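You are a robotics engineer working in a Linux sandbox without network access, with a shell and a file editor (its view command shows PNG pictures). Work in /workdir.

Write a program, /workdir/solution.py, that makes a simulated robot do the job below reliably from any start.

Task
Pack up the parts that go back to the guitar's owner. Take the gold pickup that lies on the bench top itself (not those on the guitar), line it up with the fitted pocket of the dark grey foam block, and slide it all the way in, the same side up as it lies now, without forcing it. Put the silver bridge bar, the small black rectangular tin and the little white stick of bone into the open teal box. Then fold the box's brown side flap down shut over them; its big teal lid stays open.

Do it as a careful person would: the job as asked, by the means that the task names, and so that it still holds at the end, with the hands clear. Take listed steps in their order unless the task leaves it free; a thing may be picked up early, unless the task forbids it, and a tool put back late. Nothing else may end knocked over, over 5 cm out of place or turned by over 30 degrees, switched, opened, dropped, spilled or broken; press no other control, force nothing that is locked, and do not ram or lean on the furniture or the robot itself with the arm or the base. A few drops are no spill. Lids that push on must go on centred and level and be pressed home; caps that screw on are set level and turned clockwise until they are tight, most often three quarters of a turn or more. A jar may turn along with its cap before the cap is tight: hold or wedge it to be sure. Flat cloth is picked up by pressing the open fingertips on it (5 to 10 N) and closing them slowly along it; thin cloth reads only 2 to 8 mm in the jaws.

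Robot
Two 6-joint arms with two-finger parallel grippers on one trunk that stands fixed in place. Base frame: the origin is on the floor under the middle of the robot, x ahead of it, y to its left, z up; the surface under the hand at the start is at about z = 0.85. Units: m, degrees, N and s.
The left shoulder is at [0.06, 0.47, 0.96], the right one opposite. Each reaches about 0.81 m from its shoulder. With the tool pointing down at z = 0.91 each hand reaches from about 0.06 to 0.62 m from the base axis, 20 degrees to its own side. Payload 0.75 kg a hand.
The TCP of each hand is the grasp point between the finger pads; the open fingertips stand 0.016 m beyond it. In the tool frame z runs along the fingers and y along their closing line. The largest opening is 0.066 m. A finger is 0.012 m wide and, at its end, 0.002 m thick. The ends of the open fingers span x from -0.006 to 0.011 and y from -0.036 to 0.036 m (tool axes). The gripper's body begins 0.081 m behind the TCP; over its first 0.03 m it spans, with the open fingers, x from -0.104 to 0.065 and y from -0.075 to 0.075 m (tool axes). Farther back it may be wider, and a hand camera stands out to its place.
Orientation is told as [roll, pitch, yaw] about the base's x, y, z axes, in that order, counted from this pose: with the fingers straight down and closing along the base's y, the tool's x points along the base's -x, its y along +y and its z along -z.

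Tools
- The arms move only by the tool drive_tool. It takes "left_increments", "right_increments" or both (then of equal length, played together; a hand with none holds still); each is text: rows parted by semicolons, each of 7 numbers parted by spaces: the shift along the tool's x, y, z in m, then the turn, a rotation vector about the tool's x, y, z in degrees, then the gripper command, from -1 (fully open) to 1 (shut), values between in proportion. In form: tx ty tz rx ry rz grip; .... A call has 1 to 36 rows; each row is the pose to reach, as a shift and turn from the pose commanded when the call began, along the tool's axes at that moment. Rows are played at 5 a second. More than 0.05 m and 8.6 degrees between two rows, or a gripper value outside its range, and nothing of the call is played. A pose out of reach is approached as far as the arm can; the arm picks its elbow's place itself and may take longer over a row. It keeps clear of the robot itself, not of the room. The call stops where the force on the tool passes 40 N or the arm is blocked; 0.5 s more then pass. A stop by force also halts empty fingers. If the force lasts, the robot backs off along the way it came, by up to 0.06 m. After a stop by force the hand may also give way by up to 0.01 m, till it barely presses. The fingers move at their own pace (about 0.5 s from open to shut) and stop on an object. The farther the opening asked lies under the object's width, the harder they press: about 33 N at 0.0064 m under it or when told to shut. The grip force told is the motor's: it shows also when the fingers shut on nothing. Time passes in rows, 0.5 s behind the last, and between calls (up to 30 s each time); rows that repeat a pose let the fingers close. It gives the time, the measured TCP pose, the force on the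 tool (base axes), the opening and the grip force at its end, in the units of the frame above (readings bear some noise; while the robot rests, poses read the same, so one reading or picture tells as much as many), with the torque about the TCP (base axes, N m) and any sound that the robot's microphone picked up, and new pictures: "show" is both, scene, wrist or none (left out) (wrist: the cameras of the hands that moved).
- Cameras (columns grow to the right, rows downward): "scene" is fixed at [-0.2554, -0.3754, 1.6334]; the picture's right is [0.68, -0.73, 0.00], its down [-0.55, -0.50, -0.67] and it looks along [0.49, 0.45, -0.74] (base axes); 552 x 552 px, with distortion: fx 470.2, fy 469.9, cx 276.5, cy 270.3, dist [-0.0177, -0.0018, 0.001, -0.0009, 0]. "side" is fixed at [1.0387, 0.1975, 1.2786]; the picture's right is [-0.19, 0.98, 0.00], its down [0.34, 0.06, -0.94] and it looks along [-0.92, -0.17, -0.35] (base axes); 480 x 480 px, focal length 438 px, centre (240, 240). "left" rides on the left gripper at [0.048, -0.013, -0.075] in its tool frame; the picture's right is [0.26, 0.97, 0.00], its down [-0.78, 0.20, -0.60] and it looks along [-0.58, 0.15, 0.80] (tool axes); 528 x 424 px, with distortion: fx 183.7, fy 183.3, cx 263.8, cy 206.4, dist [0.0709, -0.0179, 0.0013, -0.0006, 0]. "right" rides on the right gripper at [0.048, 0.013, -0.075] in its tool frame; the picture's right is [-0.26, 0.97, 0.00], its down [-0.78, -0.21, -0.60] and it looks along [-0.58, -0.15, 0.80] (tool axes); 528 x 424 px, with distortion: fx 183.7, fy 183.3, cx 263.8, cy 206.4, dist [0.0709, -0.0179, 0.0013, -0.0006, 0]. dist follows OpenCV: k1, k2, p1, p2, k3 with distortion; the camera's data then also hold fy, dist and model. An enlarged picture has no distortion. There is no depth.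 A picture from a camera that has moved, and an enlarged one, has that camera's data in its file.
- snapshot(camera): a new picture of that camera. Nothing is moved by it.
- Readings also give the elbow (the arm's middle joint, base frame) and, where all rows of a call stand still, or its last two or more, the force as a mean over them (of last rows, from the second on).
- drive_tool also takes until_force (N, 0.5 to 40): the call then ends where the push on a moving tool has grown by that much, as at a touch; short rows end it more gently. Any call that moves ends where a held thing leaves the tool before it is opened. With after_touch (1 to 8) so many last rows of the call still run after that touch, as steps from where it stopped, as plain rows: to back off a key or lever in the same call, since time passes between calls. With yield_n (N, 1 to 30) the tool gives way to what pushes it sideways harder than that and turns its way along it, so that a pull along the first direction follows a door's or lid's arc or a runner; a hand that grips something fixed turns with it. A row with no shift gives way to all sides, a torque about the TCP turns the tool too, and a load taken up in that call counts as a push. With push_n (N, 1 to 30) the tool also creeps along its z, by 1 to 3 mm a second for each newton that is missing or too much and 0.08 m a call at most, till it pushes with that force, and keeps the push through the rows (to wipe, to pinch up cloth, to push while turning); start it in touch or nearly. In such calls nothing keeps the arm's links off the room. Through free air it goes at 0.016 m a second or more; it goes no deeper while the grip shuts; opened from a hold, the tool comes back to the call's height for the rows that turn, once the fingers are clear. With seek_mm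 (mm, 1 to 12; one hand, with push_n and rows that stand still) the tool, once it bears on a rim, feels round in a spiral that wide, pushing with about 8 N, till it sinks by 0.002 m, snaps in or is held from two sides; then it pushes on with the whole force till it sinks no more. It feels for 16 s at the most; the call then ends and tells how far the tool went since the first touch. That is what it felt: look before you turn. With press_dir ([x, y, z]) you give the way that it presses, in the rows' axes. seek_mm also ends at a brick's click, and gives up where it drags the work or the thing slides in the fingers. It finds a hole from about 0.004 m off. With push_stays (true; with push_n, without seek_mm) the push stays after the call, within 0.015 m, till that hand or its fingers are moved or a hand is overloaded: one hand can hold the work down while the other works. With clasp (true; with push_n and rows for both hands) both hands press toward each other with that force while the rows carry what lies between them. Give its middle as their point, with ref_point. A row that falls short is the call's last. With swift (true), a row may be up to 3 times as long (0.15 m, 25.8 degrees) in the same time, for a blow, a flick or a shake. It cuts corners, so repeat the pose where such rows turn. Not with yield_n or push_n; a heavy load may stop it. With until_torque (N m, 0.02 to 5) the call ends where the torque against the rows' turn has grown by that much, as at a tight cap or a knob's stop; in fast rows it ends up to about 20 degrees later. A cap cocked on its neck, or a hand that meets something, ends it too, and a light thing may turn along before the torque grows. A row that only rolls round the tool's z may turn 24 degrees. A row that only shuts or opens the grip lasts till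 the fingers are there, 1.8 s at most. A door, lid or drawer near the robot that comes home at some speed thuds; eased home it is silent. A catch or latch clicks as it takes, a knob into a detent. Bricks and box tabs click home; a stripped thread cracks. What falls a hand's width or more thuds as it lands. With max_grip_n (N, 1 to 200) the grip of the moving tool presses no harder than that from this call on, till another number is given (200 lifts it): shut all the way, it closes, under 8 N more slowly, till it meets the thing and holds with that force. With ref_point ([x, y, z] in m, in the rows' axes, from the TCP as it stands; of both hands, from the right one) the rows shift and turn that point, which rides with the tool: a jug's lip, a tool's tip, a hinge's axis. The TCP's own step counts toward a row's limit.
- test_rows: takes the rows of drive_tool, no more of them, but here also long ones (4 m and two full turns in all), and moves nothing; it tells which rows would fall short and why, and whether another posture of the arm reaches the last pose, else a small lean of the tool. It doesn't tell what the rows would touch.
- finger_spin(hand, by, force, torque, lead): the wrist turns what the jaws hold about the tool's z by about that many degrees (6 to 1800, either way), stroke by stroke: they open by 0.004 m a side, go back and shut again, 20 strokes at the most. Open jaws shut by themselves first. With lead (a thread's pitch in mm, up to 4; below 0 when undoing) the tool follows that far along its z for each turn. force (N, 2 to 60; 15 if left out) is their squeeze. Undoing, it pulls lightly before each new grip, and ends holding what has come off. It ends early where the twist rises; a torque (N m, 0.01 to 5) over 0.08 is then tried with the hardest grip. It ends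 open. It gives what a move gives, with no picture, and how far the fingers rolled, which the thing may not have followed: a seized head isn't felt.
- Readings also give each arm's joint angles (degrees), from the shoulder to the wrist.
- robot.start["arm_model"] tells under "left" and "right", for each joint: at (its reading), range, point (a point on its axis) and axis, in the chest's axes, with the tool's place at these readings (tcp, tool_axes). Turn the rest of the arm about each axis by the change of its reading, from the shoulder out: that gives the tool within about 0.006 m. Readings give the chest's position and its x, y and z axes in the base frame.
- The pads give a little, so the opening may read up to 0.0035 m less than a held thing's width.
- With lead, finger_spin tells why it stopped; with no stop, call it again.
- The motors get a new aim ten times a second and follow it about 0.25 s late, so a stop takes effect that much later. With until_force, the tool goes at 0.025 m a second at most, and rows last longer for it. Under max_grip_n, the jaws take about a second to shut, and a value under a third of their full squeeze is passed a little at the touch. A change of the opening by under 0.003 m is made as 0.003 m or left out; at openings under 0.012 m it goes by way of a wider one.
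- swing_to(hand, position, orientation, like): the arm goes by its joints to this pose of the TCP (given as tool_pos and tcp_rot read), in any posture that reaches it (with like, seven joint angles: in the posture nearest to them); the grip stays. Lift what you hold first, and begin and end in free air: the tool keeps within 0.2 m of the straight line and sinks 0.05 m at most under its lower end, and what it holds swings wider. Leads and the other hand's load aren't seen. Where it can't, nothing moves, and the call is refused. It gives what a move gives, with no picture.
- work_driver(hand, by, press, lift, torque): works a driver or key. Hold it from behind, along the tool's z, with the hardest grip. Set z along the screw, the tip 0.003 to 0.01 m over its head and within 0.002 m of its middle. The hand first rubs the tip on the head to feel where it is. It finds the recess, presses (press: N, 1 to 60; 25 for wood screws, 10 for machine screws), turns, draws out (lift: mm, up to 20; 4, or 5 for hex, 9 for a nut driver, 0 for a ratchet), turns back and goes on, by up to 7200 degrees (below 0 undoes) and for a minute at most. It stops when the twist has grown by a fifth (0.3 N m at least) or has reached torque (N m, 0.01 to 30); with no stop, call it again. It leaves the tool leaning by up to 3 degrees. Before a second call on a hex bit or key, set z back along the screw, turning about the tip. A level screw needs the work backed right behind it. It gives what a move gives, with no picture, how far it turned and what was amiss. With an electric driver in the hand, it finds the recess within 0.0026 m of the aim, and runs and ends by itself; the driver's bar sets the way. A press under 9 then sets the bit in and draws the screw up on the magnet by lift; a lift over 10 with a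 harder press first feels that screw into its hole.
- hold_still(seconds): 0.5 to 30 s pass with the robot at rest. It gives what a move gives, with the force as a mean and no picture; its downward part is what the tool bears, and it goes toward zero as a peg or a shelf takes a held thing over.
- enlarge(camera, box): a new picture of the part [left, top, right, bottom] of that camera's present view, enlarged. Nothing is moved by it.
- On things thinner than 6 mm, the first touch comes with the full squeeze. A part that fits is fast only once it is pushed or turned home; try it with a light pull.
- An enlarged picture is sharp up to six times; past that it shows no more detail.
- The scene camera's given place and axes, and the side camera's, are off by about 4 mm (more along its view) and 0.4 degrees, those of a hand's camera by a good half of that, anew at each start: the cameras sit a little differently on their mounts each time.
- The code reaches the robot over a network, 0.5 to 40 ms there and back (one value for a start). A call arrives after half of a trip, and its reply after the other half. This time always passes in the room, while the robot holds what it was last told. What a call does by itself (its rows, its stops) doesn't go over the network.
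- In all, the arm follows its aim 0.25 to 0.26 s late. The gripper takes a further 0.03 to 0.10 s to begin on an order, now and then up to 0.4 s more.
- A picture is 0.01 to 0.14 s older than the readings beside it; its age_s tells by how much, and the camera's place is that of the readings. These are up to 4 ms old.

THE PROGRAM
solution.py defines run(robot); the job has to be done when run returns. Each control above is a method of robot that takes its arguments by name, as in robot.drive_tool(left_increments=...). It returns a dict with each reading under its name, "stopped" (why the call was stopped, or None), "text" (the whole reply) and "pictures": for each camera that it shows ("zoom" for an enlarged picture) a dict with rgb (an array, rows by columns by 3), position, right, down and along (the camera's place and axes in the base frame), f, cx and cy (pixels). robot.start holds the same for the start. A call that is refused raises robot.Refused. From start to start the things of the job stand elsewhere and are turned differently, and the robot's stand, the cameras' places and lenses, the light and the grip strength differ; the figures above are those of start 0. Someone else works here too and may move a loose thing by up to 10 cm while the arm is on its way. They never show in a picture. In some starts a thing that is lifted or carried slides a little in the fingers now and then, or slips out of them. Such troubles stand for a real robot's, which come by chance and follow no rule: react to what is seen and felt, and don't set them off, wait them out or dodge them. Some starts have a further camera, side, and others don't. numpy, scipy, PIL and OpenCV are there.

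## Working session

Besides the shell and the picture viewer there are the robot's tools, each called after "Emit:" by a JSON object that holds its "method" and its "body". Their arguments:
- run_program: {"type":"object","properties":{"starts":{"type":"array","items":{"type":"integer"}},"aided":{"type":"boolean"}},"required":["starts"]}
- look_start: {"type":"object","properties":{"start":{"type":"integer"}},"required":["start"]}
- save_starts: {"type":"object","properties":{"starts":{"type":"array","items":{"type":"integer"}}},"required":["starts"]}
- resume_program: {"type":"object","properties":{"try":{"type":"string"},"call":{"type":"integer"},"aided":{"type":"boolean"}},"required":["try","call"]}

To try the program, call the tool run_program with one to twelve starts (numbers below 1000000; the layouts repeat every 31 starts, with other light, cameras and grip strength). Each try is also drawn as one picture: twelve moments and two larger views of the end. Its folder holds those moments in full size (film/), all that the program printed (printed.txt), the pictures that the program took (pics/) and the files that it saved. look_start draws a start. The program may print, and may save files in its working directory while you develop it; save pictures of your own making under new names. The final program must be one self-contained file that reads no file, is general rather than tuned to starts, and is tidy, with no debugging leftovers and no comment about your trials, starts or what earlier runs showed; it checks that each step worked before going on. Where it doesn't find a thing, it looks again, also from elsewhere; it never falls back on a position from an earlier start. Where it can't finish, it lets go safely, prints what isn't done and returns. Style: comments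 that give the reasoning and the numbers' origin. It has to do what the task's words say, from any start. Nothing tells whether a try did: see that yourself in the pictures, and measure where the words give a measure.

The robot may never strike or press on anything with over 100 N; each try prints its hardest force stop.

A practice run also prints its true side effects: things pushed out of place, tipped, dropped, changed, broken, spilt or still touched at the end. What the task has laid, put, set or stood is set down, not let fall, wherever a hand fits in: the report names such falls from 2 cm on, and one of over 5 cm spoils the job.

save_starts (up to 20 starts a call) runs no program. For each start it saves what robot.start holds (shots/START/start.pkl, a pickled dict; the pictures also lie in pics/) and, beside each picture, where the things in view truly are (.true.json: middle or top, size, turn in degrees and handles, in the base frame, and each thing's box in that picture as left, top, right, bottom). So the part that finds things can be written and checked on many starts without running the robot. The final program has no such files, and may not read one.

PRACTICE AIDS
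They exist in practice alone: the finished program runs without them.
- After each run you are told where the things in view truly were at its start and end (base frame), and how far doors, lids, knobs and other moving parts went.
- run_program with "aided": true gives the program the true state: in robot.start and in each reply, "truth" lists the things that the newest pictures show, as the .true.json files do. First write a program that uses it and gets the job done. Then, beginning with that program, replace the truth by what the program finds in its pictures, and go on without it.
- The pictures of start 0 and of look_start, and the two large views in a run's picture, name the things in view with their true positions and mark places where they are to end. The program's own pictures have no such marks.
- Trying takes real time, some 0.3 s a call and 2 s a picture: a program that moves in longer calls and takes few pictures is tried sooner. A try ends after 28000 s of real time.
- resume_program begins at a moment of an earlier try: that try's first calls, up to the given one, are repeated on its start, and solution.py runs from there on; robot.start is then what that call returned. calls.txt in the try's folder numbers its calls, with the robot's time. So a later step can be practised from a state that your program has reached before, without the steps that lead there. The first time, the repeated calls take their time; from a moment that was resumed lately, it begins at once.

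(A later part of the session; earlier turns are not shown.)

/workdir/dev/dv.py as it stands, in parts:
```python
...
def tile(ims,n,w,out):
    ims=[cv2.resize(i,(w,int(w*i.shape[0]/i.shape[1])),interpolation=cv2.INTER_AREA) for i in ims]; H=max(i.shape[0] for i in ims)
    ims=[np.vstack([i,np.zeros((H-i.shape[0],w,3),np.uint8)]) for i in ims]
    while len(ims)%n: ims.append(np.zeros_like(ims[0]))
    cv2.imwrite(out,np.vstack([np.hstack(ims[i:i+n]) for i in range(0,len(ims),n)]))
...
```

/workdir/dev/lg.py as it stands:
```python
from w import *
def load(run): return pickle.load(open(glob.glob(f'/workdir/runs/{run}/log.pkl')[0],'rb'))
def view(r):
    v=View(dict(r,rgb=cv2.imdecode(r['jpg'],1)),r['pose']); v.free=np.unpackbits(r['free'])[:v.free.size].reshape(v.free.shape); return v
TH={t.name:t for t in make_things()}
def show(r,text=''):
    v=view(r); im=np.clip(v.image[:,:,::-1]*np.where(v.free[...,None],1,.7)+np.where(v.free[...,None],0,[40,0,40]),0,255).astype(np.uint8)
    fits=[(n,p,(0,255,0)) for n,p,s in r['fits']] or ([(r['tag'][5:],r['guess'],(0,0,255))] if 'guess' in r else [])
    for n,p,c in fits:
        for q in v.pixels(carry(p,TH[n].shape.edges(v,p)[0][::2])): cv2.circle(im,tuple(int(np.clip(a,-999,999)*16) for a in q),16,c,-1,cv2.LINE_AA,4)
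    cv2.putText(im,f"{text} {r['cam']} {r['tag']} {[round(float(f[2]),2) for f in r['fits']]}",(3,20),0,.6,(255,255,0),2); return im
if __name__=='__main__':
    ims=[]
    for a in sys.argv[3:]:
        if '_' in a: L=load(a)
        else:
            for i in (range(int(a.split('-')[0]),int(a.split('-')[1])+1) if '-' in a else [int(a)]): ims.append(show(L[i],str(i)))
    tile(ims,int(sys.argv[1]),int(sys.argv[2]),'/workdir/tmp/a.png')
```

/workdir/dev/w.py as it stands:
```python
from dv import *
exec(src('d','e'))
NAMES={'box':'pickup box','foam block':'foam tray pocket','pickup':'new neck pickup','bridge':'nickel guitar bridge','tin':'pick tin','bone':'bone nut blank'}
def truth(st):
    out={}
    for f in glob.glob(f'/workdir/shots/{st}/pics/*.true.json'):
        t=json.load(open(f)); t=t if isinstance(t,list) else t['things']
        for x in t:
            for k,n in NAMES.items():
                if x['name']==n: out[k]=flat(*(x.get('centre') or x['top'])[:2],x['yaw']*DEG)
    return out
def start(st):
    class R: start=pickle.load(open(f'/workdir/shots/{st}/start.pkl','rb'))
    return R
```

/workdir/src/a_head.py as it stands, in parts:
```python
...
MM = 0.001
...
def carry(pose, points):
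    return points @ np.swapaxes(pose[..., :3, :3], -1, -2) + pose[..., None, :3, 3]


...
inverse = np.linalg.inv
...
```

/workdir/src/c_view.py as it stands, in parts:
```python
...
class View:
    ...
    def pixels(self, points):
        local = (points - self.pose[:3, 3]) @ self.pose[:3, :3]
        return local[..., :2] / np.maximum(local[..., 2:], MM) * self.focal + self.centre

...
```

```bash
cd /workdir && grep -v '^ *$' runs/010_start9/printed.txt | cut -c1-170 | sed -n '1,220p'
```

```text
  fingers left [-0.8 -0.6  1.5] 0.89
  fingers right [ 1.4  0.1 -0.7] 0.95
  [2] sweep scene box err [-7.2  5.6  0. ] yaw -0.3
  [3] sweep scene foam block err [3.5 0.3 0. ] yaw 0.2
  [4] sweep scene pickup err [ 5.3 -2.3  0. ] yaw -0.1
  [5] sweep scene bridge err [-108.3   25.1    0. ] yaw 76.4
  [6] sweep scene tin err [0.9 2.9 0. ] yaw -0.0
  [7] sweep scene bone err [-1.7  3.9  0. ] yaw -0.7
   AID bridge
  [8] sweep side box err [9.4 5.4 0. ] yaw -0.1
  [9] sweep side foam block err [ 0.1 -0.9  0. ] yaw 0.6
  [10] sweep side pickup err [8.1 8.7 0. ] yaw 0.6
  [11] sweep side bridge err [  7.4 153.4   3. ] yaw -83.8
== calibrate ['foam block'] t 10.5 cpu 32
  [12] t46 l spot foam block 0.85 d[-2.3 13.   3.1] err [ 1.2 13.2  3.1] yaw -2.1
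  calib 1 [ 0.   0.2  0.2 -1.  -2.2 -0.1  0.   0. ] worst 0.9
  [13] t50 l spot foam block 1.00 d[-1.5 -1.2 -1.2] err [ 4.1 -3.5 -1.2] yaw -2.3
  calib 2 [ 0.1 -0.4  1.1 -1.  -2.3 -2.  -0.5  0.1] worst 1.0
  [14] t54 l spot foam block 1.00 d[-2.1  3.1 -4.9] err [ 0.5  3.2 -4.9] yaw -0.3
  calib 3 [ 0.  -0.1  0.3 -1.  -1.8 -2.4  0.5  1.1] worst 1.6
  [15] t57 l spot foam block 1.00 d[ 1.1  0.8 -0.8] err [ 4.   0.8 -0.8] yaw 0.2
  calib 4 [ 0.  -0.3  0.6 -1.  -1.9 -1.9  0.4  1.6] worst 1.9
== locate ['box'] t 62.4 cpu 34
  [18] t67 l spot box 0.76 d[ 9.4 -5.2 -0.6] err [ 2.2  0.4 -0.6] yaw -0.9
== seat_pickup [] t 66.8 cpu 34
  [19] t73 l spot pickup 0.92 d[-3.2 -0.1  0.9] err [ 2.  -2.4  0.9] yaw -1.1
  grip 49 -> 49.0
  [20] t77 l spot pickup 0.89 d[1.  0.6 0.6] err [ 3.  -1.8  0.6] yaw -1.2
  [21] t79 l spot pickup 0.89 d[ 0.8 -0.2  1.3] err [ 3.8 -2.   1.3] yaw -1.2
  contact move miss [-0.2  0.4  0.3] F [1.7, -0.6, 7.6]
  grip 0 -> 36.4
  [22] load 0.90 hold [ 0.3  0.3 -6.6] [  -0.5    0.7 -179.9] in foam [-297.6 -160.1   75.1] [ -0.6   0.7 -90.5] ([0.925, 0.955], 0)
   truth moved pickup [  15. -340.] yaw -89 [0.9, 0.942] 11
  [23] t90 l spot foam block 1.00 d[0.8 0.7 0.5] err [3.3 1.1 0.5] yaw -0.3
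  [24] load 0.76 hold [ 0.3  0.3 -6.3] [  -0.9    0.9 -180. ] in foam [ 2.5  0.3 56.3] [ -10.6    5.2 -180. ] ([0.9, 0.942], 11)
  [25] t93 l spot foam block 0.95 d[ 0.1 -0.4  0.8] err [3.4 0.7 0.8] yaw -0.3
  [26] load 0.76 hold [ 0.3  0.4 -6.6] [  -1.1    0.8 -179.9] in foam [ 1.7  2.  36.3] [ -10.3    5.3 -180. ] ([0.88, 0.922], 11)
  contact move miss [-0.2 -0.4 -0.1] F [-9.8, 12.9, -1.5]
   truth moved pickup [0. 3.] yaw -1 [0.867, 0.898] 1
   truth moved foam block [0. 3.] yaw 0 None None
  [27] t98 l spot foam block 0.61 d[-0.3  2.7  0.2] err [3.1 0.4 0.2] yaw -0.3
  [28] load 0.71 hold [ 1.2  0.9 -8.1] [ -0.7   3.5 179.2] in foam [ 0.6 -0.1 16.1] [  0.4   2.5 179.1] ([0.867, 0.898], 1)
  grip 49 -> 49.3
  [29] t101 l spot pickup 0.85 d[ 0.3 -2.4 -1.1] err [3.5 0.7 2.9] yaw -0.5
  grip 66 -> 66.1
== calibrate ['box'] t 108.0 cpu 35
  [30] t112 r spot box 0.61 d[-20.7   2.7   1.2] err [-18.5   3.2   1.2] yaw -2.3
  calib 1 [-0.2  0.   0.2  0.7 -0.2  0.5  0.   0. ] worst 1.3
  [31] t117 r spot box 0.83 d[ 7.9 -0.6 10.7] err [-14.6   5.3  10.7] yaw -2.6
  calib 2 [-0.1 -0.8  1.5 -1.8 -0.9  0.1  3.  -0.1] worst 6.5
  calib 1 [ 0.2  0.5  0.3 -2.9 -1.2  0.2  0.1  0. ] worst 1.2
  [32] t122 r spot box 0.94 d[-1.6  3.3 -1. ] err [ 2.6 -0.5 -1. ] yaw -2.4
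  calib 2 [ 0.2 -0.3  1.2 -3.2 -1.  -2.8  0.8  0. ] worst 1.3
  [33] t124 r spot box 0.97 d[ 0.3  2.1 -1.8] err [ 3.3 -6.3 -1.8] yaw 0.5
  calib 3 [ 0.3 -0.1  0.9 -3.6 -0.8 -2.6  0.4  0. ] worst 3.1
  [34] t126 r spot box 0.78 d[-0.6  0.8  1.3] err [ 3.9 -7.1  1.3] yaw 0.5
  calib 4 [ 0.3  0.1  0.7 -3.7 -0.7 -2.6  0.2  0.1] worst 3.5
== locate ['bridge'] t 130.9 cpu 38
  [37] t134 r spot bridge NONE
  [38] sweep scene bridge err [-107.8   21.9    0. ] yaw 74.1
  [39] t142 r spot bridge 0.89 d[  9.  -18.2   2. ] err [-98.8   3.8   2. ] yaw 76.6
== locate ['tin'] t 142.3 cpu 44
  [40] t148 r spot tin 0.78 d[  2.1 -11.6   3.1] err [ 3.  -8.7  3.1] yaw 1.1
== locate ['bone'] t 147.9 cpu 44
  [41] t148 r spot bone 0.91 d[  4.8 -11.6   1.3] err [ 3.2 -7.7  1.3] yaw 0.7
== pack ['bridge'] t 147.9 cpu 45
  [42] t155 r spot bridge 0.83 d[-1.5 -0.8  2.4] err [-100.3    3.     2.4] yaw 76.6
  grip 24 -> 23.9
  [43] t161 r spot bridge 0.88 d[ 2.8 -0.3  5.3] err [-97.5   2.7   5.3] yaw 76.3
  [44] t163 r spot bridge 0.92 d[-0.2  2.1  3.9] err [-97.7   4.8   3.9] yaw 76.3
  contact move miss [-0.3  0.5  0.1] F [2.6, 0.7, 7.2]
  grip 0 -> 0.0
Trouble: the fingers missed the bridge.
  grip 12 -> 12.1
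  [45] t170 r spot bridge 0.95 d[0.3 4.3 6.8] err [-97.3   9.2   6.8] yaw 76.3
  grip 24 -> 23.9
  [46] t173 r spot bridge 0.85 d[-0.2 -3.5  7.2] err [-97.5   5.7   7.2] yaw 76.1
  [47] t175 r spot bridge 0.92 d[-0.5 -2.2  3.2] err [-97.9   3.5   3.2] yaw 76.1
  contact move miss [-0.9 -0.7 -0.7] F [-6.8, -8.1, 3.3]
  grip 0 -> 0.0
Trouble: the fingers missed the bridge.
  grip 12 -> 12.1
  [48] t184 r spot bridge 0.95 d[0.4 4.6 5.4] err [-97.5   8.1   5.4] yaw 76.0
  grip 24 -> 23.9
  [49] t187 r spot bridge 0.84 d[ 0.1 -4.4  7.6] err [-97.4   3.7   7.6] yaw 76.0
  [50] t189 r spot bridge 0.91 d[-0.7 -1.4  3.1] err [-98.    2.3   3.1] yaw 76.0
  contact move miss [-0.4  0.2 -0.2] F [-6.7, -8.6, 5.0]
  grip 0 -> 0.0
Trouble: the fingers missed the bridge.
  grip 12 -> 12.1
  [51] t197 r spot bridge 0.94 d[0.4 3.5 5.6] err [-97.6   5.8   5.6] yaw 76.0
  grip 24 -> 23.9
  [52] t200 r spot bridge 0.85 d[ 0.  -4.3  7. ] err [-97.6   1.6   7. ] yaw 76.1
  [53] t202 r spot bridge 0.91 d[-0.5  0.8  4. ] err [-98.2   2.3   4. ] yaw 76.0
  contact move miss [-0.1 -0.6  0.5] F [-8.9, -6.5, 1.7]
  grip 0 -> 0.0
Trouble: the fingers missed the bridge.
  grip 12 -> 12.1
  [54] t211 r spot bridge 0.96 d[0.2 4.7 4.9] err [-97.9   7.    4.9] yaw 76.0
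  grip 24 -> 23.9
  [55] t214 r spot bridge 0.84 d[ 0.3 -4.   7.6] err [-97.6   3.    7.6] yaw 76.1
  [56] t216 r spot bridge 0.92 d[-0.5 -2.7  3.6] err [-98.1   0.3   3.6] yaw 76.1
  contact move miss [ 0.  -0.1  0.3] F [-4.8, -6.5, 4.1]
  grip 0 -> 0.0
Trouble: the fingers missed the bridge.
  grip 12 -> 12.1
  [57] t223 r spot bridge 0.95 d[0.2 4.1 6.4] err [-97.9   4.4   6.4] yaw 76.0
  grip 24 -> 23.9
  [58] t225 r spot bridge 0.85 d[ 0.4 -3.9  7.5] err [-97.5   0.5   7.5] yaw 76.0
  [59] t227 r spot bridge 0.93 d[-0.4 -1.2  3.4] err [-97.9  -0.7   3.4] yaw 76.0
  contact move miss [-0.8 -0.2 -0.7] F [-5.8, -8.5, 3.9]
  grip 0 -> 0.0
Trouble: the fingers missed the bridge.
  grip 12 -> 12.1
== FAILED
== pack ['tin'] t 234.8 cpu 48
  [60] t239 r spot tin 0.90 d[-1.1  0.3  1.5] err [ 1.9 -8.3  1.5] yaw 0.3
  grip 42 -> 41.9
  [61] t242 r spot tin 0.78 d[0.9 0.5 3.2] err [ 2.9 -7.9  3.2] yaw 1.1
  [62] t244 r spot tin 0.81 d[-0.5 -0.8 -1. ] err [ 2.3 -8.7 -1. ] yaw 1.2
  contact move miss [-0.1  0.4 -0.2] F [3.6, 1.8, 6.0]
  grip 0 -> 29.9
   truth moved tin [-161.  137.] yaw 186 [0.927, 0.937] 2
  [63] t260 r spot box NONE
   truth moved tin [  6. -13.] yaw -140 [1.046, 1.063] 11
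  [64] t266 r spot box 0.78 d[-0.2 -0.   0.3] err [ 4.8 -7.8  0.3] yaw 0.4
  contact move miss [-0.3 -1.4 -2.2] F [1.1, 2.8, 8.1]
  grip 39 -> 39.2
  grip 54 -> 54.2
   truth moved tin [-5. 14.] yaw 139 [0.853, 0.861] 0
  [65] t280 r spot tin 0.90 d[-0.  -0.8 -1.3] err [ 5.3 -9.9  1.7] yaw 0.8
== pack ['bone'] t 280.5 cpu 50
  [66] t290 r spot bone 0.90 d[-2.4  0.2  2.1] err [ 0.8 -7.5  2.1] yaw 0.6
  grip 17 -> 17.3
  [67] t297 r spot bone 0.92 d[ 1.8 -1.7 -0.2] err [ 2.6 -9.2 -0.2] yaw 0.7
  [68] t299 r spot bone 0.94 d[-0.5  0.3 -1.1] err [ 2.1 -8.9 -1.1] yaw 0.7
  contact move miss [-0.4 -0.8 -3.8] F [2.4, 0.8, 6.5]
  grip 0 -> 4.0
   STOPPED stopped in row 1 (right hand): the held thing left the tool; the commanded pose is now the measured one
Trouble: the right arm was stopped (stopped in row 1 (right hand): the held thing left the tool; the commanded pose is now the measured one).
  grip 0 -> 0.0
  grip 12 -> 12.1
   truth moved bone [-41. 225.] yaw 151 [0.85, 0.855] 90
  [69] t324 r spot bone NONE
  [70] sweep scene bone err [-84.2 -66.3   3. ] yaw -9.4
  [71] t332 r spot bone 1.00 d[ 28.5 -35.9  -0.6] err [ -55.8 -102.2    2.4] yaw -9.6
Trouble: the right hand has no room to take the bone.
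  grip 24 -> 23.9
  [72] t337 r spot bone NONE
  [73] sweep scene bone err [-103.9  -72.6    3. ] yaw -10.8
  [74] t345 r spot bone 0.73 d[-41.7   7.6  -3.8] err [-145.6  -65.    -0.8] yaw 80.5
  grip 17 -> 16.9
  [75] t348 r spot bone NONE
Trouble: the bone is not where it was.
  grip 29 -> 29.0
  [76] t350 r spot bone NONE
  [77] t353 r spot bone 0.68 d[ -6.6 -21.5  -0.2] err [-152.2  -86.5   -0.2] yaw 60.8
  grip 17 -> 16.9
  [78] t357 r spot bone 0.86 d[  1.3 -24.1   0.2] err [-150.8 -110.6    0.2] yaw 60.9
Trouble: the bone is not where it was.
  grip 29 -> 29.0
  [79] t360 r spot bone 0.78 d[0.1 1.4 0.2] err [-150.7 -109.2    0.2] yaw 60.9
  grip 17 -> 16.9
  [80] t362 r spot bone 0.58 d[-1.4  4.5  2.1] err [-152.1 -104.7    2.1] yaw 60.6
  [81] t365 r spot bone NONE
Trouble: the bone is not where it was.
  grip 29 -> 29.0
  [82] t368 r spot bone 0.76 d[-0.1 25.1  1.7] err [-152.2  -79.5    1.7] yaw 60.9
  grip 17 -> 16.9
  [83] t372 r spot bone 0.65 d[0.7 0.3 0.8] err [-151.4  -79.3    0.8] yaw 60.9
  [84] t374 r spot bone 0.77 d[ -4.  -16.8   3.9] err [-155.4  -96.1    3.9] yaw 61.0
Trouble: the bone is not where it was.
  grip 29 -> 29.0
== FAILED
== fold_flap [] t 377.4 cpu 70
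  [85] t380 r spot box 0.84 d[ 0.   0.2 -0.3] err [ 4.9 -7.6 -0.3] yaw 0.3
  grip 0 -> 0.0
  contact move miss [-0.7 -0.4 -8.1] F [6.1, 6.8, 13.8]
  grip 66 -> 66.1
   truth box flap -0.0
flap -0.7844139459191544
  grip 66 -> 66.1
{'pu': ([0.854, 0.884], 0), 'box flap': -0.0, 'box lid': 118.3, 'pick tin lid': -0.0}
```

```bash
cd /workdir && python3 dev/lg.py 4 400 010_start9 5 11 30 37 39 44 69 70 71 74 77 79 && ls runs/010_start9 && grep -v '^ *$' runs/010_start26/printed.txt | cut -c1-150 | grep -v 'grip' | sed -n '1,120p'
```

```text
calls.txt
film
film.png
log.pkl
pics
printed.txt
solution.py
  fingers left [ 0.5 -0.2 -0.4] 0.84
  fingers right [-2.1  1.   0.8] 0.89
  [2] sweep scene box err [-9.5  2.5  0. ] yaw -0.8
  [3] sweep scene foam block err [-2.9  1.6  0. ] yaw 0.0
  [4] sweep scene pickup err [-2.6 -0.1  0. ] yaw -0.1
  [5] sweep scene bridge err [-88.8 279.    0. ] yaw -79.2
  [6] sweep scene tin err [-4.1  4.6  0. ] yaw -0.9
  [7] sweep scene bone NONE
  [8] sweep side bone err [220.3 330.5   0. ] yaw 75.7
   AID bridge
   AID bone
  [9] sweep side box err [-6.4  3.1  0. ] yaw -0.4
  [10] sweep side foam block err [-5.   1.4  0. ] yaw 179.2
  [11] sweep side pickup err [-9.   9.9  0. ] yaw 0.5
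  [12] sweep side bridge err [254.6 -40.9   0. ] yaw -81.7
== calibrate ['foam block'] t 10.0 cpu 38
  [13] t51 l spot foam block 0.76 d[-1.7  5.2  2.1] err [-4.6  6.8  2.1] yaw 4.8
  calib 1 [-0.3  0.2  0.1  0.7 -0.7 -0.  -0.   0. ] worst 0.5
  [14] t54 l spot foam block 0.96 d[ 2.8 -2.9 -0.5] err [ 3.5  2.8 -0.5] yaw 4.4
  calib 2 [-0.1 -0.1  0.4  0.3 -1.2  4.5 -0.7 -0.1] worst 2.1
  [15] t58 l spot foam block 0.88 d[-0.2  2.6 -4.9] err [ 1.1  3.7 -4.9] yaw 0.0
  calib 3 [-0.2 -0.4  0.7  0.4 -1.3  4.3  0.6  1. ] worst 2.3
  [16] t61 l spot foam block 0.64 d[ 0.4  0.8 -0.7] err [ 1.4  4.  -0.7] yaw 0.2
  calib 4 [-0.2 -0.7  0.9  0.4 -1.3  4.6  0.7  1.2] worst 2.2
== locate ['box'] t 67.9 cpu 40
  [19] t72 l spot box 0.77 d[ 8.9  1.9 -4.3] err [-0.6  4.5 -4.3] yaw -0.3
== seat_pickup [] t 72.5 cpu 40
  [20] t77 l spot pickup 0.87 d[ 1.5  0.8 -0.1] err [-1.2  0.7 -0.1] yaw -0.0
  [21] t81 l spot pickup 0.92 d[-0.   0.6  0.1] err [-1.2  1.3  0.1] yaw -0.1
  [22] t83 l spot pickup 0.97 d[ 0.8 -0.1  0.7] err [-0.3  1.2  0.7] yaw -0.0
  contact move miss [-1.5  1.  -2.2] F [3.3, -1.4, 6.4]
  [23] load 0.95 hold [-1.5 -0.2 -9.6] [   0.4   -0.  -179.9] in foam [  49.2 -240.6   72.2] [  0.7  -0.1 -13.1] ([0.922, 0.952], 0)
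   truth moved pickup [-132. -207.] yaw 13 [0.899, 0.942] 11
  [24] t97 l spot foam block 0.70 d[-0.4 -0.2  0.5] err [-0.2  3.8  0.5] yaw -0.0
  [25] load 0.88 hold [-1.3 -0.1 -9.8] [   0.2    0.1 -179.9] in foam [-0.9 -0.6 54.7] [ 9.2  5.9 -0.1] ([0.898, 0.941], 11)
   truth moved pickup [-2. -2.] yaw 0 [0.881, 0.923] 11
  [26] t101 l spot foam block 0.70 d[ 0.1 -0.4  0.4] err [-0.2  3.4  0.4] yaw -0.0
  [27] load 0.85 hold [-1.3  0.  -9.8] [   0.1    0.3 -180. ] in foam [-1.2  2.4 36.8] [10.   5.7  0.2] ([0.881, 0.924], 11)
  contact move miss [-0.4  0.2 -0.8] F [-1.5, 2.5, 2.2]
  [28] t108 l spot foam block NONE
  [29] load 0.77 hold [-1.3 -0.  -9.7] [   0.2    0.4 -179.9] in foam [ 1.5 -2.  18.5] [-0.1  0.4  0.3] ([0.869, 0.899], 0)
  [30] t111 l spot pickup 0.88 d[-0.5 -0.  -0.1] err [0.2 4.1 3.9] yaw 0.3
== calibrate ['box'] t 117.0 cpu 43
  [31] t121 r spot box 0.80 d[-5.3 21.2  4.5] err [-5.9 25.7  4.5] yaw 0.3
  calib 1 [-0.   0.1 -0.  -2.4  2.8 -0.7 -0.  -0. ] worst 1.1
  [32] t125 r spot box 0.88 d[ 0.5 -2.2 -0.9] err [-3.  -7.5 -0.9] yaw 0.1
  calib 2 [-0.1 -0.6  0.8 -2.2  3.  -1.3  0.6  0.1] worst 1.4
  [33] t129 r spot box 0.87 d[2.1 0.3 0.2] err [-6.3 -9.2  0.2] yaw 0.3
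  calib 3 [-0.1 -0.7  1.1 -2.   2.6 -0.2  0.5  0. ] worst 1.8
  [34] t131 r spot box 0.79 d[1.  2.5 0.9] err [-7.  -4.8  0.9] yaw -0.2
  calib 4 [-0.1 -0.7  1.  -2.   2.8 -0.4  0.8  0.4] worst 4.2
== locate ['bridge'] t 136.2 cpu 44
  [37] t140 r spot bridge 0.93 d[-9.  -6.7 -1.4] err [-9.  -6.7 -1.4] yaw 0.1
== locate ['tin'] t 140.0 cpu 45
  [38] t140 r spot tin 0.82 d[ -8.2 -11.6   0.1] err [-12.3  -7.    0.1] yaw -0.4
== locate ['bone'] t 140.0 cpu 45
  [39] t140 r spot bone 0.79 d[-11.5  -7.3  -2.7] err [-11.5  -7.3  -2.7] yaw -0.2
== pack ['bridge'] t 140.0 cpu 46
  [40] t140 r spot bridge 0.93 d[-0.6 -0.4 -1.7] err [-9.5 -7.1 -1.7] yaw 0.1
  [41] t147 r spot bridge 0.84 d[-4.9  2.6  2. ] err [-14.4  -4.5   2. ] yaw -0.4
   truth moved bridge [64. -1.] yaw -4 [0.85, 0.864] 0
  [42] t149 r spot bridge NONE
Trouble: the bridge is not where it was.
  [43] t152 r spot bridge NONE
  [44] t156 r spot bridge NONE
  [45] sweep scene bridge err [-152.8  279.9    0. ] yaw -75.3
  [46] t165 r spot bridge 0.79 d[4.  0.3 0.7] err [-148.8  280.2    0.7] yaw -75.0
  [47] t168 r spot bridge 0.82 d[ 0.7 -1.6  3.9] err [-148.1  278.6    3.9] yaw -74.2
  [48] t170 r spot bridge 0.85 d[ 0.8 -1.3  0.6] err [-147.3  277.4    0.6] yaw -74.1
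  contact move miss [-0.1 -0.4 -0.7] F [0.6, 2.3, 6.4]
Trouble: the fingers missed the bridge.
  [49] t178 r spot bridge 0.84 d[-0.1 -3.4  2.8] err [-147.3  274.     2.8] yaw -74.2
  [50] t180 r spot bridge 0.85 d[-0.5 -1.8  4.8] err [-147.8  272.2    4.8] yaw -74.2
  [51] t183 r spot bridge 0.86 d[ 0.5 -1.8  1.1] err [-147.3  270.5    1.1] yaw -74.1
  contact move miss [ 1.2  1.6 -1.3] F [-0.5, 4.2, 5.7]
Trouble: the fingers missed the bridge.
  [52] t191 r spot bridge 0.86 d[-0.2 -4.6  2.7] err [-147.5  265.9    2.7] yaw -74.2
  [53] t193 r spot bridge 0.83 d[-0.3 -1.4  4. ] err [-147.8  264.5    4. ] yaw -74.1
  [54] t195 r spot bridge 0.83 d[ 0.1 -0.8  1.3] err [-147.7  263.7    1.3] yaw -74.1
  contact move miss [-0.6 -0.1 -4.6] F [1.9, 3.0, 6.7]
Trouble: the fingers landed on something at the bridge.
  [55] t206 r spot bridge 0.84 d[-0.2 -0.8  4.4] err [-147.9  262.9    4.4] yaw -74.1
  [56] t208 r spot bridge 0.84 d[ 0.1 -1.8  5. ] err [-147.8  261.1    5. ] yaw -74.2
  [57] t211 r spot bridge 0.84 d[ 0.2 -1.8  0.9] err [-147.6  259.3    0.9] yaw -74.2
  contact move miss [-0.6 -0.2 -2.9] F [0.7, 1.9, 6.2]
Trouble: the fingers missed the bridge.
  [58] t222 r spot bridge 0.86 d[ 0.1 -3.8  3. ] err [-147.5  255.4    3. ] yaw -74.2
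  [59] t225 r spot bridge 0.91 d[-0.9 -2.   6.6] err [-148.4  253.5    6.6] yaw -74.2
  [60] t227 r spot bridge 0.92 d[ 0.2 -3.6  2.6] err [-148.2  249.9    2.6] yaw -74.4
  contact move miss [-0.1  0.9 -0.2] F [0.8, 3.5, 6.4]
Trouble: the fingers missed the bridge.
== FAILED
== pack ['tin'] t 234.5 cpu 53
  [61] t242 r spot tin 0.66 d[-1.1  0.6  1.1] err [-13.4  -6.4   1.1] yaw -1.2
  [62] t247 r spot tin 0.59 d[1.3 1.2 0.6] err [-12.1  -5.2   0.6] yaw -0.4
  [63] t250 r spot tin 0.70 d[-0.2  0.1  0.4] err [-12.3  -5.1   0.4] yaw -0.3
  contact move miss [ 0.8  0.8 -0.1] F [3.1, 1.1, 6.5]
   truth moved tin [-98. 162.] yaw 171 [0.918, 0.934] 15
  [64] t267 r spot box NONE
   truth moved tin [  8. -19.] yaw -51 [1.045, 1.065] 24
  [65] t270 r spot box 0.73 d[-0.4 -0.9  0.7] err [-8.7 -8.5  0.7] yaw -0.2
  contact move miss [1.2 0.8 0.2] F [1.3, 2.9, 5.7]
   truth moved tin [-8. 19.] yaw 50 [0.853, 0.861] 0
  [66] t282 r spot tin 0.87 d[-1.2  0.6 -2.3] err [-8.3 -8.3  0.7] yaw 0.8
== pack ['bone'] t 281.9 cpu 59
  [67] t290 r spot bone 0.94 d[-1.6  2.4 -1.6] err [-13.2  -4.9  -1.6] yaw -0.3
  [68] t296 r spot bone 0.72 d[ 0.7 -0.4  0.4] err [-12.4  -5.3   0.4] yaw -0.2
  [69] t298 r spot bone 0.75 d[0.1 0.  1.1] err [-12.4  -5.3   1.1] yaw -0.2
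  contact move miss [-0.6 -0.7  0.2] F [0.6, -2.6, 12.2]
   truth moved bone [ 10. 214.] yaw -227 [0.923, 0.937] 18
  [70] t314 r spot box 0.56 d[-0.4 -0.6  0.6] err [-9.  -9.2  0.6] yaw -0.3
  contact move miss [-0.   0.5 -1.2] F [1.2, 1.2, 6.9]
   truth moved bone [ 2. -3.] yaw -1 [0.853, 0.861] 0
  [71] t324 r spot bone 0.96 d[ 0.9  0.4 -1.4] err [-9.5 -7.7  1.6] yaw 0.5
== fold_flap [] t 323.7 cpu 63
  [72] t326 r spot box 0.71 d[0.4 0.7 0.3] err [-8.7 -8.5  0.3] yaw -0.3
  contact move miss [-1.4  0.5 -9.1] F [5.8, 5.8, 20.9]
   truth box flap -0.0
flap 0.17285396267284386
{'pu': ([0.854, 0.884], 0), 'box flap': -0.0, 'box lid': 118.3, 'pick tin lid': -0.0}
```

View /workdir/tmp/a.png

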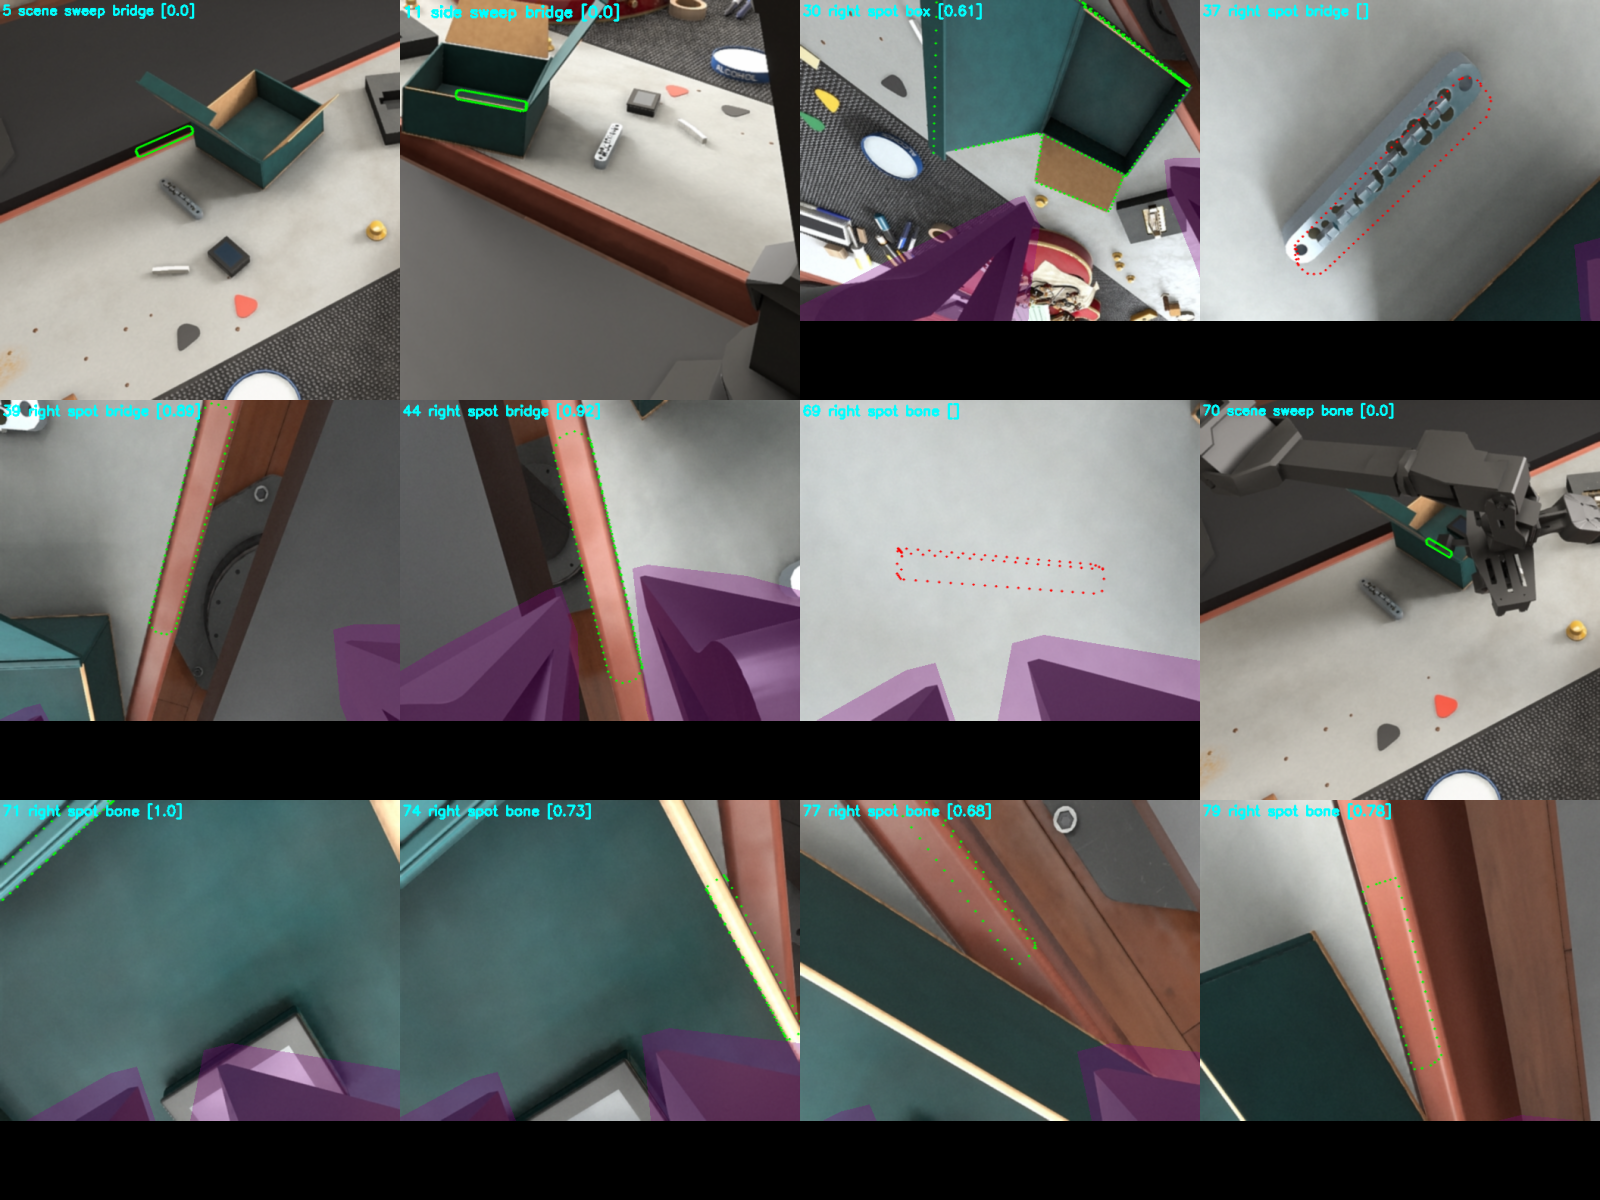

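```bash
cd /workdir && python3 dev/lg.py 4 400 010_start9 63 64 27 40 010_start26 42 43 44 64 70 28 62 16; for s in 17 7; do grep -E 'AID|Trouble|NONE|sweep|FAILED|truth moved (box|foam)|worst|contact' runs/010_start$s/printed.txt | cut -c1-90; done; grep -n -B3 -A2 'left the tool' runs/010_start9/calls.txt | cut -c1-200
```

```text
  [2] sweep scene box err [-3.3  4.4  0. ] yaw 0.1
  [3] sweep scene foam block err [ 0.1 -0.2  0. ] yaw 0.0
  [4] sweep scene pickup err [ 0.1 -0.2  0. ] yaw -0.7
  [5] sweep scene bridge err [-6.5  5.2  0. ] yaw -0.4
  [6] sweep scene tin NONE
  [7] sweep side tin err [ 74.7 166.4   0. ] yaw -40.8
  [8] sweep scene bone err [-1.7  2.9  0. ] yaw -0.3
   AID tin
  [9] sweep side box err [-0.7 -1.6  0. ] yaw -0.3
  [10] sweep side foam block err [-0.1 10.2  0. ] yaw 0.3
  [11] sweep side pickup err [-0.3 15.4  0. ] yaw -0.4
  [12] sweep side bridge NONE
  calib 1 [ 0.1  0.1  0.2 -1.9 -0.8  0.   0.   0. ] worst 0.8
  calib 2 [ 0.3 -0.2  0.7 -2.4 -0.9  0.4 -0.2 -0.1] worst 1.0
  calib 3 [ 0.2  0.2 -0.2 -2.3 -0.6  1.6  0.2  0.3] worst 1.4
  calib 4 [ 0.2  0.1 -0.1 -2.4 -0.5  2.   0.1  0.8] worst 2.1
  contact move miss [-0.4  0.4 -0.2] F [3.6, -2.0, 6.4]
  contact move miss [ 0.6 -0.5 -0.5] F [-12.2, 9.1, -0.7]
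  calib 1 [-0.3 -0.2 -0.1 -1.   2.1  0.3 -0.  -0. ] worst 0.8
  calib 2 [ 0.2 -0.1 -0.3 -2.3  1.8  4.   0.8  0.3] worst 1.8
  calib 3 [ 0.2 -0.  -0.4 -2.2  1.9  3.7  0.6  0.7] worst 1.8
  calib 4 [ 0.2 -0.4 -0.  -2.2  2.   3.1  0.9  0.9] worst 2.7
  contact move miss [ 0.  -0.4 -0.1] F [6.8, 5.4, 11.5]
  [43] t150 r spot box NONE
  contact move miss [-0.  -0.1  2.4] F [7.9, 5.5, 5.8]
   truth moved box [ 0. -3.] yaw 0 None None
  contact move miss [1.6 0.2 0.2] F [0.4, 2.3, 5.6]
  contact move miss [-1.  -0.9 -8.5] F [4.3, 5.7, 6.3]
  contact move miss [ 0.1 -0.9 -1.6] F [4.9, 2.9, 13.0]
  [54] t237 r spot box NONE
  contact move miss [ 0.2 -0.2  0.3] F [5.6, 4.3, 6.1]
  contact move miss [-0.6  0.9 -6.7] F [13.5, -16.2, 13.9]
  [2] sweep scene box err [-4.4  1.4  0. ] yaw 0.2
  [3] sweep scene foam block err [-0.   5.9  0. ] yaw 0.4
  [4] sweep scene pickup err [-1.6  5.   0. ] yaw -0.3
  [5] sweep scene bridge err [-84.3 269.4   0. ] yaw 19.7
  [6] sweep scene tin err [-3.9  2.6  0. ] yaw -0.2
  [7] sweep scene bone err [-4.   1.8  0. ] yaw -0.1
   AID bridge
  [8] sweep side box err [-5.6 -3.4  0. ] yaw -0.2
  [9] sweep side foam block err [ 1.9 -3.1  0. ] yaw 0.5
  [10] sweep side pickup err [-2.5 -2.6  0. ] yaw 0.0
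  [11] sweep side bridge err [ 45.2 207.3   0. ] yaw 19.9
  calib 1 [-0.4  0.2  0.2  4.4  0.1 -0.1  0.1  0. ] worst 1.8
  calib 2 [-0.3  0.2  0.3  4.4  0.3 -3.7 -0.  -0.5] worst 1.8
  calib 3 [-0.4  0.2  0.1  4.7  0.3 -3.2  0.2 -0.3] worst 2.2
  calib 4 [-0.4  0.   0.3  4.7  0.3 -3.1  0.3 -0. ] worst 2.3
  contact move miss [-0.   0.2 -1.4] F [3.1, -1.0, 5.5]
  contact move miss [-0.4  0.8 -5.9] F [-1.4, -0.2, 5.1]
Trouble: the pickup caught on the pocket's rim.
  contact move miss [ 0.4 -1.4  6. ] F [4.2, -4.5, -6.5]
  calib 1 [ 0.2  0.2 -0.2  0.6 -2.6 -0.1  0.   0. ] worst 1.0
  calib 2 [ 0.1  0.1 -0.   0.5 -2.1 -0.3 -0.3  0.1] worst 2.1
  calib 3 [ 0.2  0.3 -0.5  0.3 -2.  -0.3  0.2 -0.4] worst 2.1
  calib 4 [ 0.2  0.1 -0.1  0.  -2.1  0.4 -0.1 -1.4] worst 2.6
  contact move miss [-0.1  0.3  0.2] F [3.4, 0.8, 5.7]
  [49] t178 r spot box NONE
  contact move miss [-0.2 -0.2  0.9] F [3.3, 2.7, 7.4]
  [54] t208 r spot tin NONE
Trouble: the tin is not where it was.
  [55] t211 r spot tin NONE
  [56] t215 r spot tin NONE
  [57] sweep scene tin err [-128.6   26.1    0. ] yaw -77.8
  [58] t221 r spot tin NONE
  [59] sweep side tin err [-5.4 -4.   0. ] yaw 1.0
  contact move miss [-0.8  0.5 -0.8] F [-10.9, -6.9, 3.2]
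  [63] t254 r spot box NONE
  contact move miss [ 0.5 -0.1 -2.2] F [-5.1, -5.7, 7.7]
  contact move miss [ 1.1  1.  -0.4] F [5.2, 0.4, 5.9]
  [69] t306 r spot box NONE
  contact move miss [ 0.2 -0.4  0.7] F [4.9, 5.2, 7.6]
  contact move miss [-0.8 -0.4 -9. ] F [11.4, 9.0, 20.6]
   truth moved box [2. 8.] yaw 1 None None
```

View /workdir/tmp/a.png

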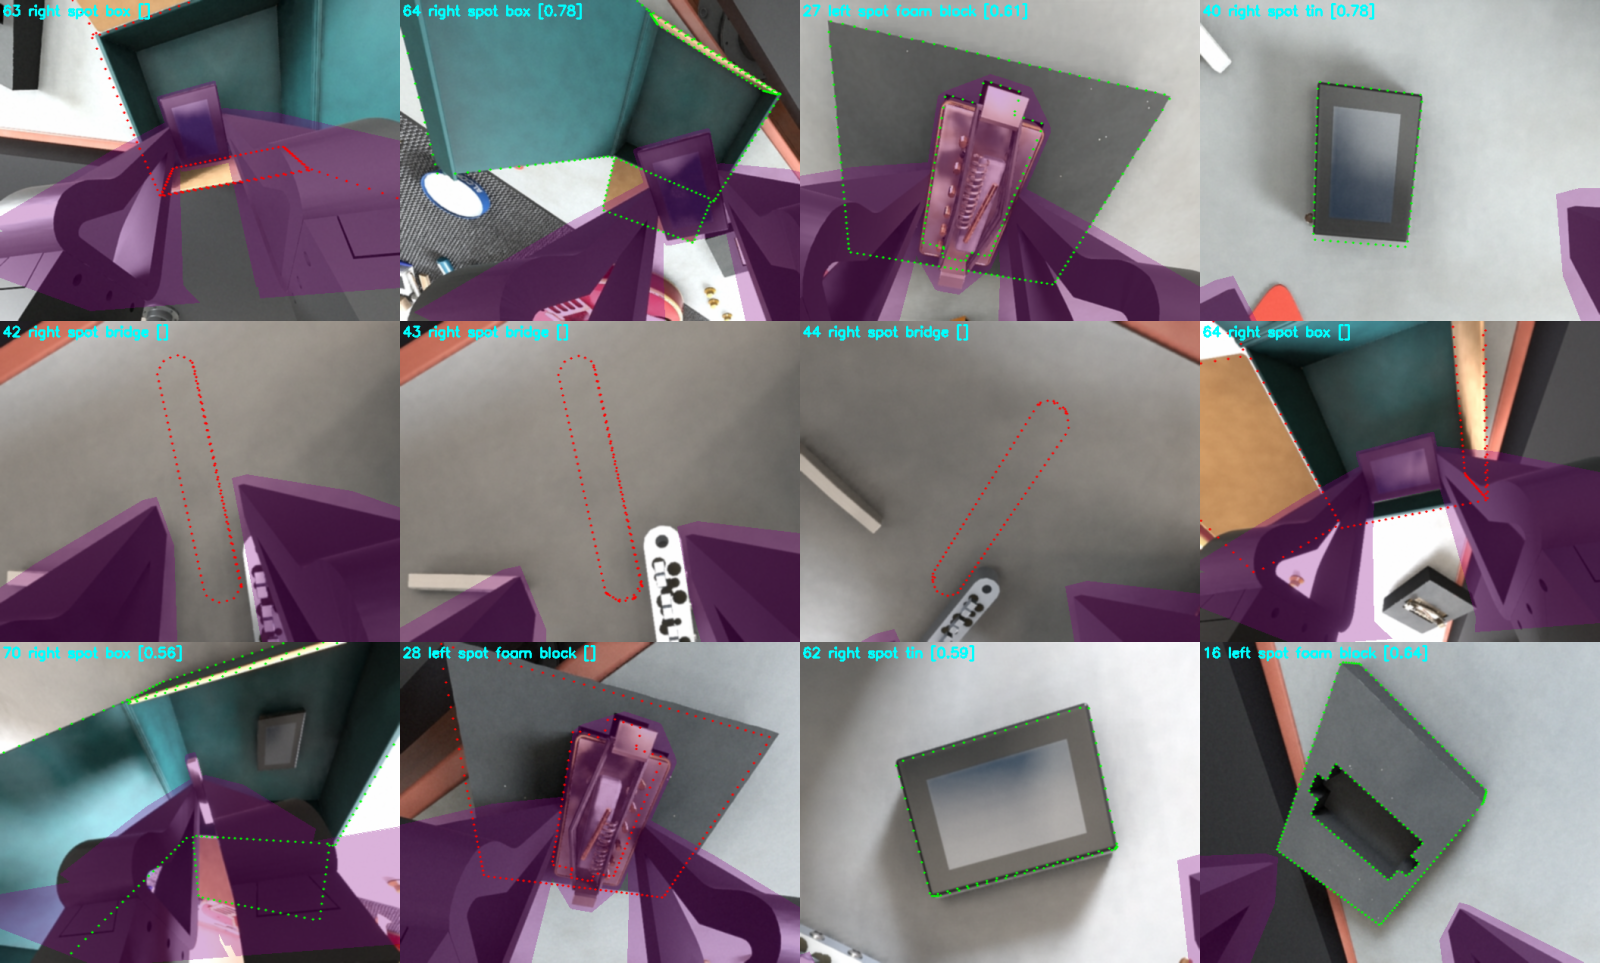

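```bash
cd /workdir && cat > dev/rect.py <<'E'
from lg import *
def rect(r,pose,z,size,ppm=6):
    v=view(r); x,y=np.meshgrid((np.arange(size[0]*ppm)+.5)/ppm-size[0]/2,-((np.arange(size[1]*ppm)+.5)/ppm-size[1]/2))
    p=v.pixels(carry(pose,np.stack([x,y,0*x+z],-1).reshape(-1,3)*MM)).reshape(*x.shape,2).astype(np.float32)
    return np.clip(cv2.remap(v.image,p,None,cv2.INTER_LINEAR)[:,:,::-1],0,255).astype(np.uint8)
if __name__=='__main__':
    name=sys.argv[1]; z=float(sys.argv[2]); size=(100,30) if name=='bridge' else (66,44); ims=[]
    for run in sorted(glob.glob('/workdir/runs/*/log.pkl')):
        L=pickle.load(open(run,'rb')); k=0
        for i,r in enumerate(L):
            for n,p,s in r['fits']:
                if n==name and s>0 and n in r['truth'] and np.linalg.norm((p-r['truth'][n])[:2,3])<.02 and k<4:
                    im=rect(r,p,z,size,4 if name=='bridge' else 6).copy(); e=(inverse(p)@r['pose'])[:3,3]/MM; k+=1
                    cv2.putText(im,f"{run.split('/')[-2][4:]} {i} {s:.2f} eye {e.round()}",(2,12),0,.4,(0,0,255),1); ims.append(im)
    tile(ims,4,400,'/workdir/tmp/a.png')
E
python3 dev/rect.py bridge 8; cp tmp/a.png tmp/b.png; python3 dev/rect.py tin 10
```

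```text
Traceback (most recent call last):
  File "/workdir/dev/rect.py", line 11, in <module>
    for n,p,s in r['fits']:
                 ~^^^^^^^^
TypeError: tuple indices must be integers or slices, not str
Traceback (most recent call last):
  File "/workdir/dev/rect.py", line 11, in <module>
    for n,p,s in r['fits']:
                 ~^^^^^^^^
TypeError: tuple indices must be integers or slices, not str
```

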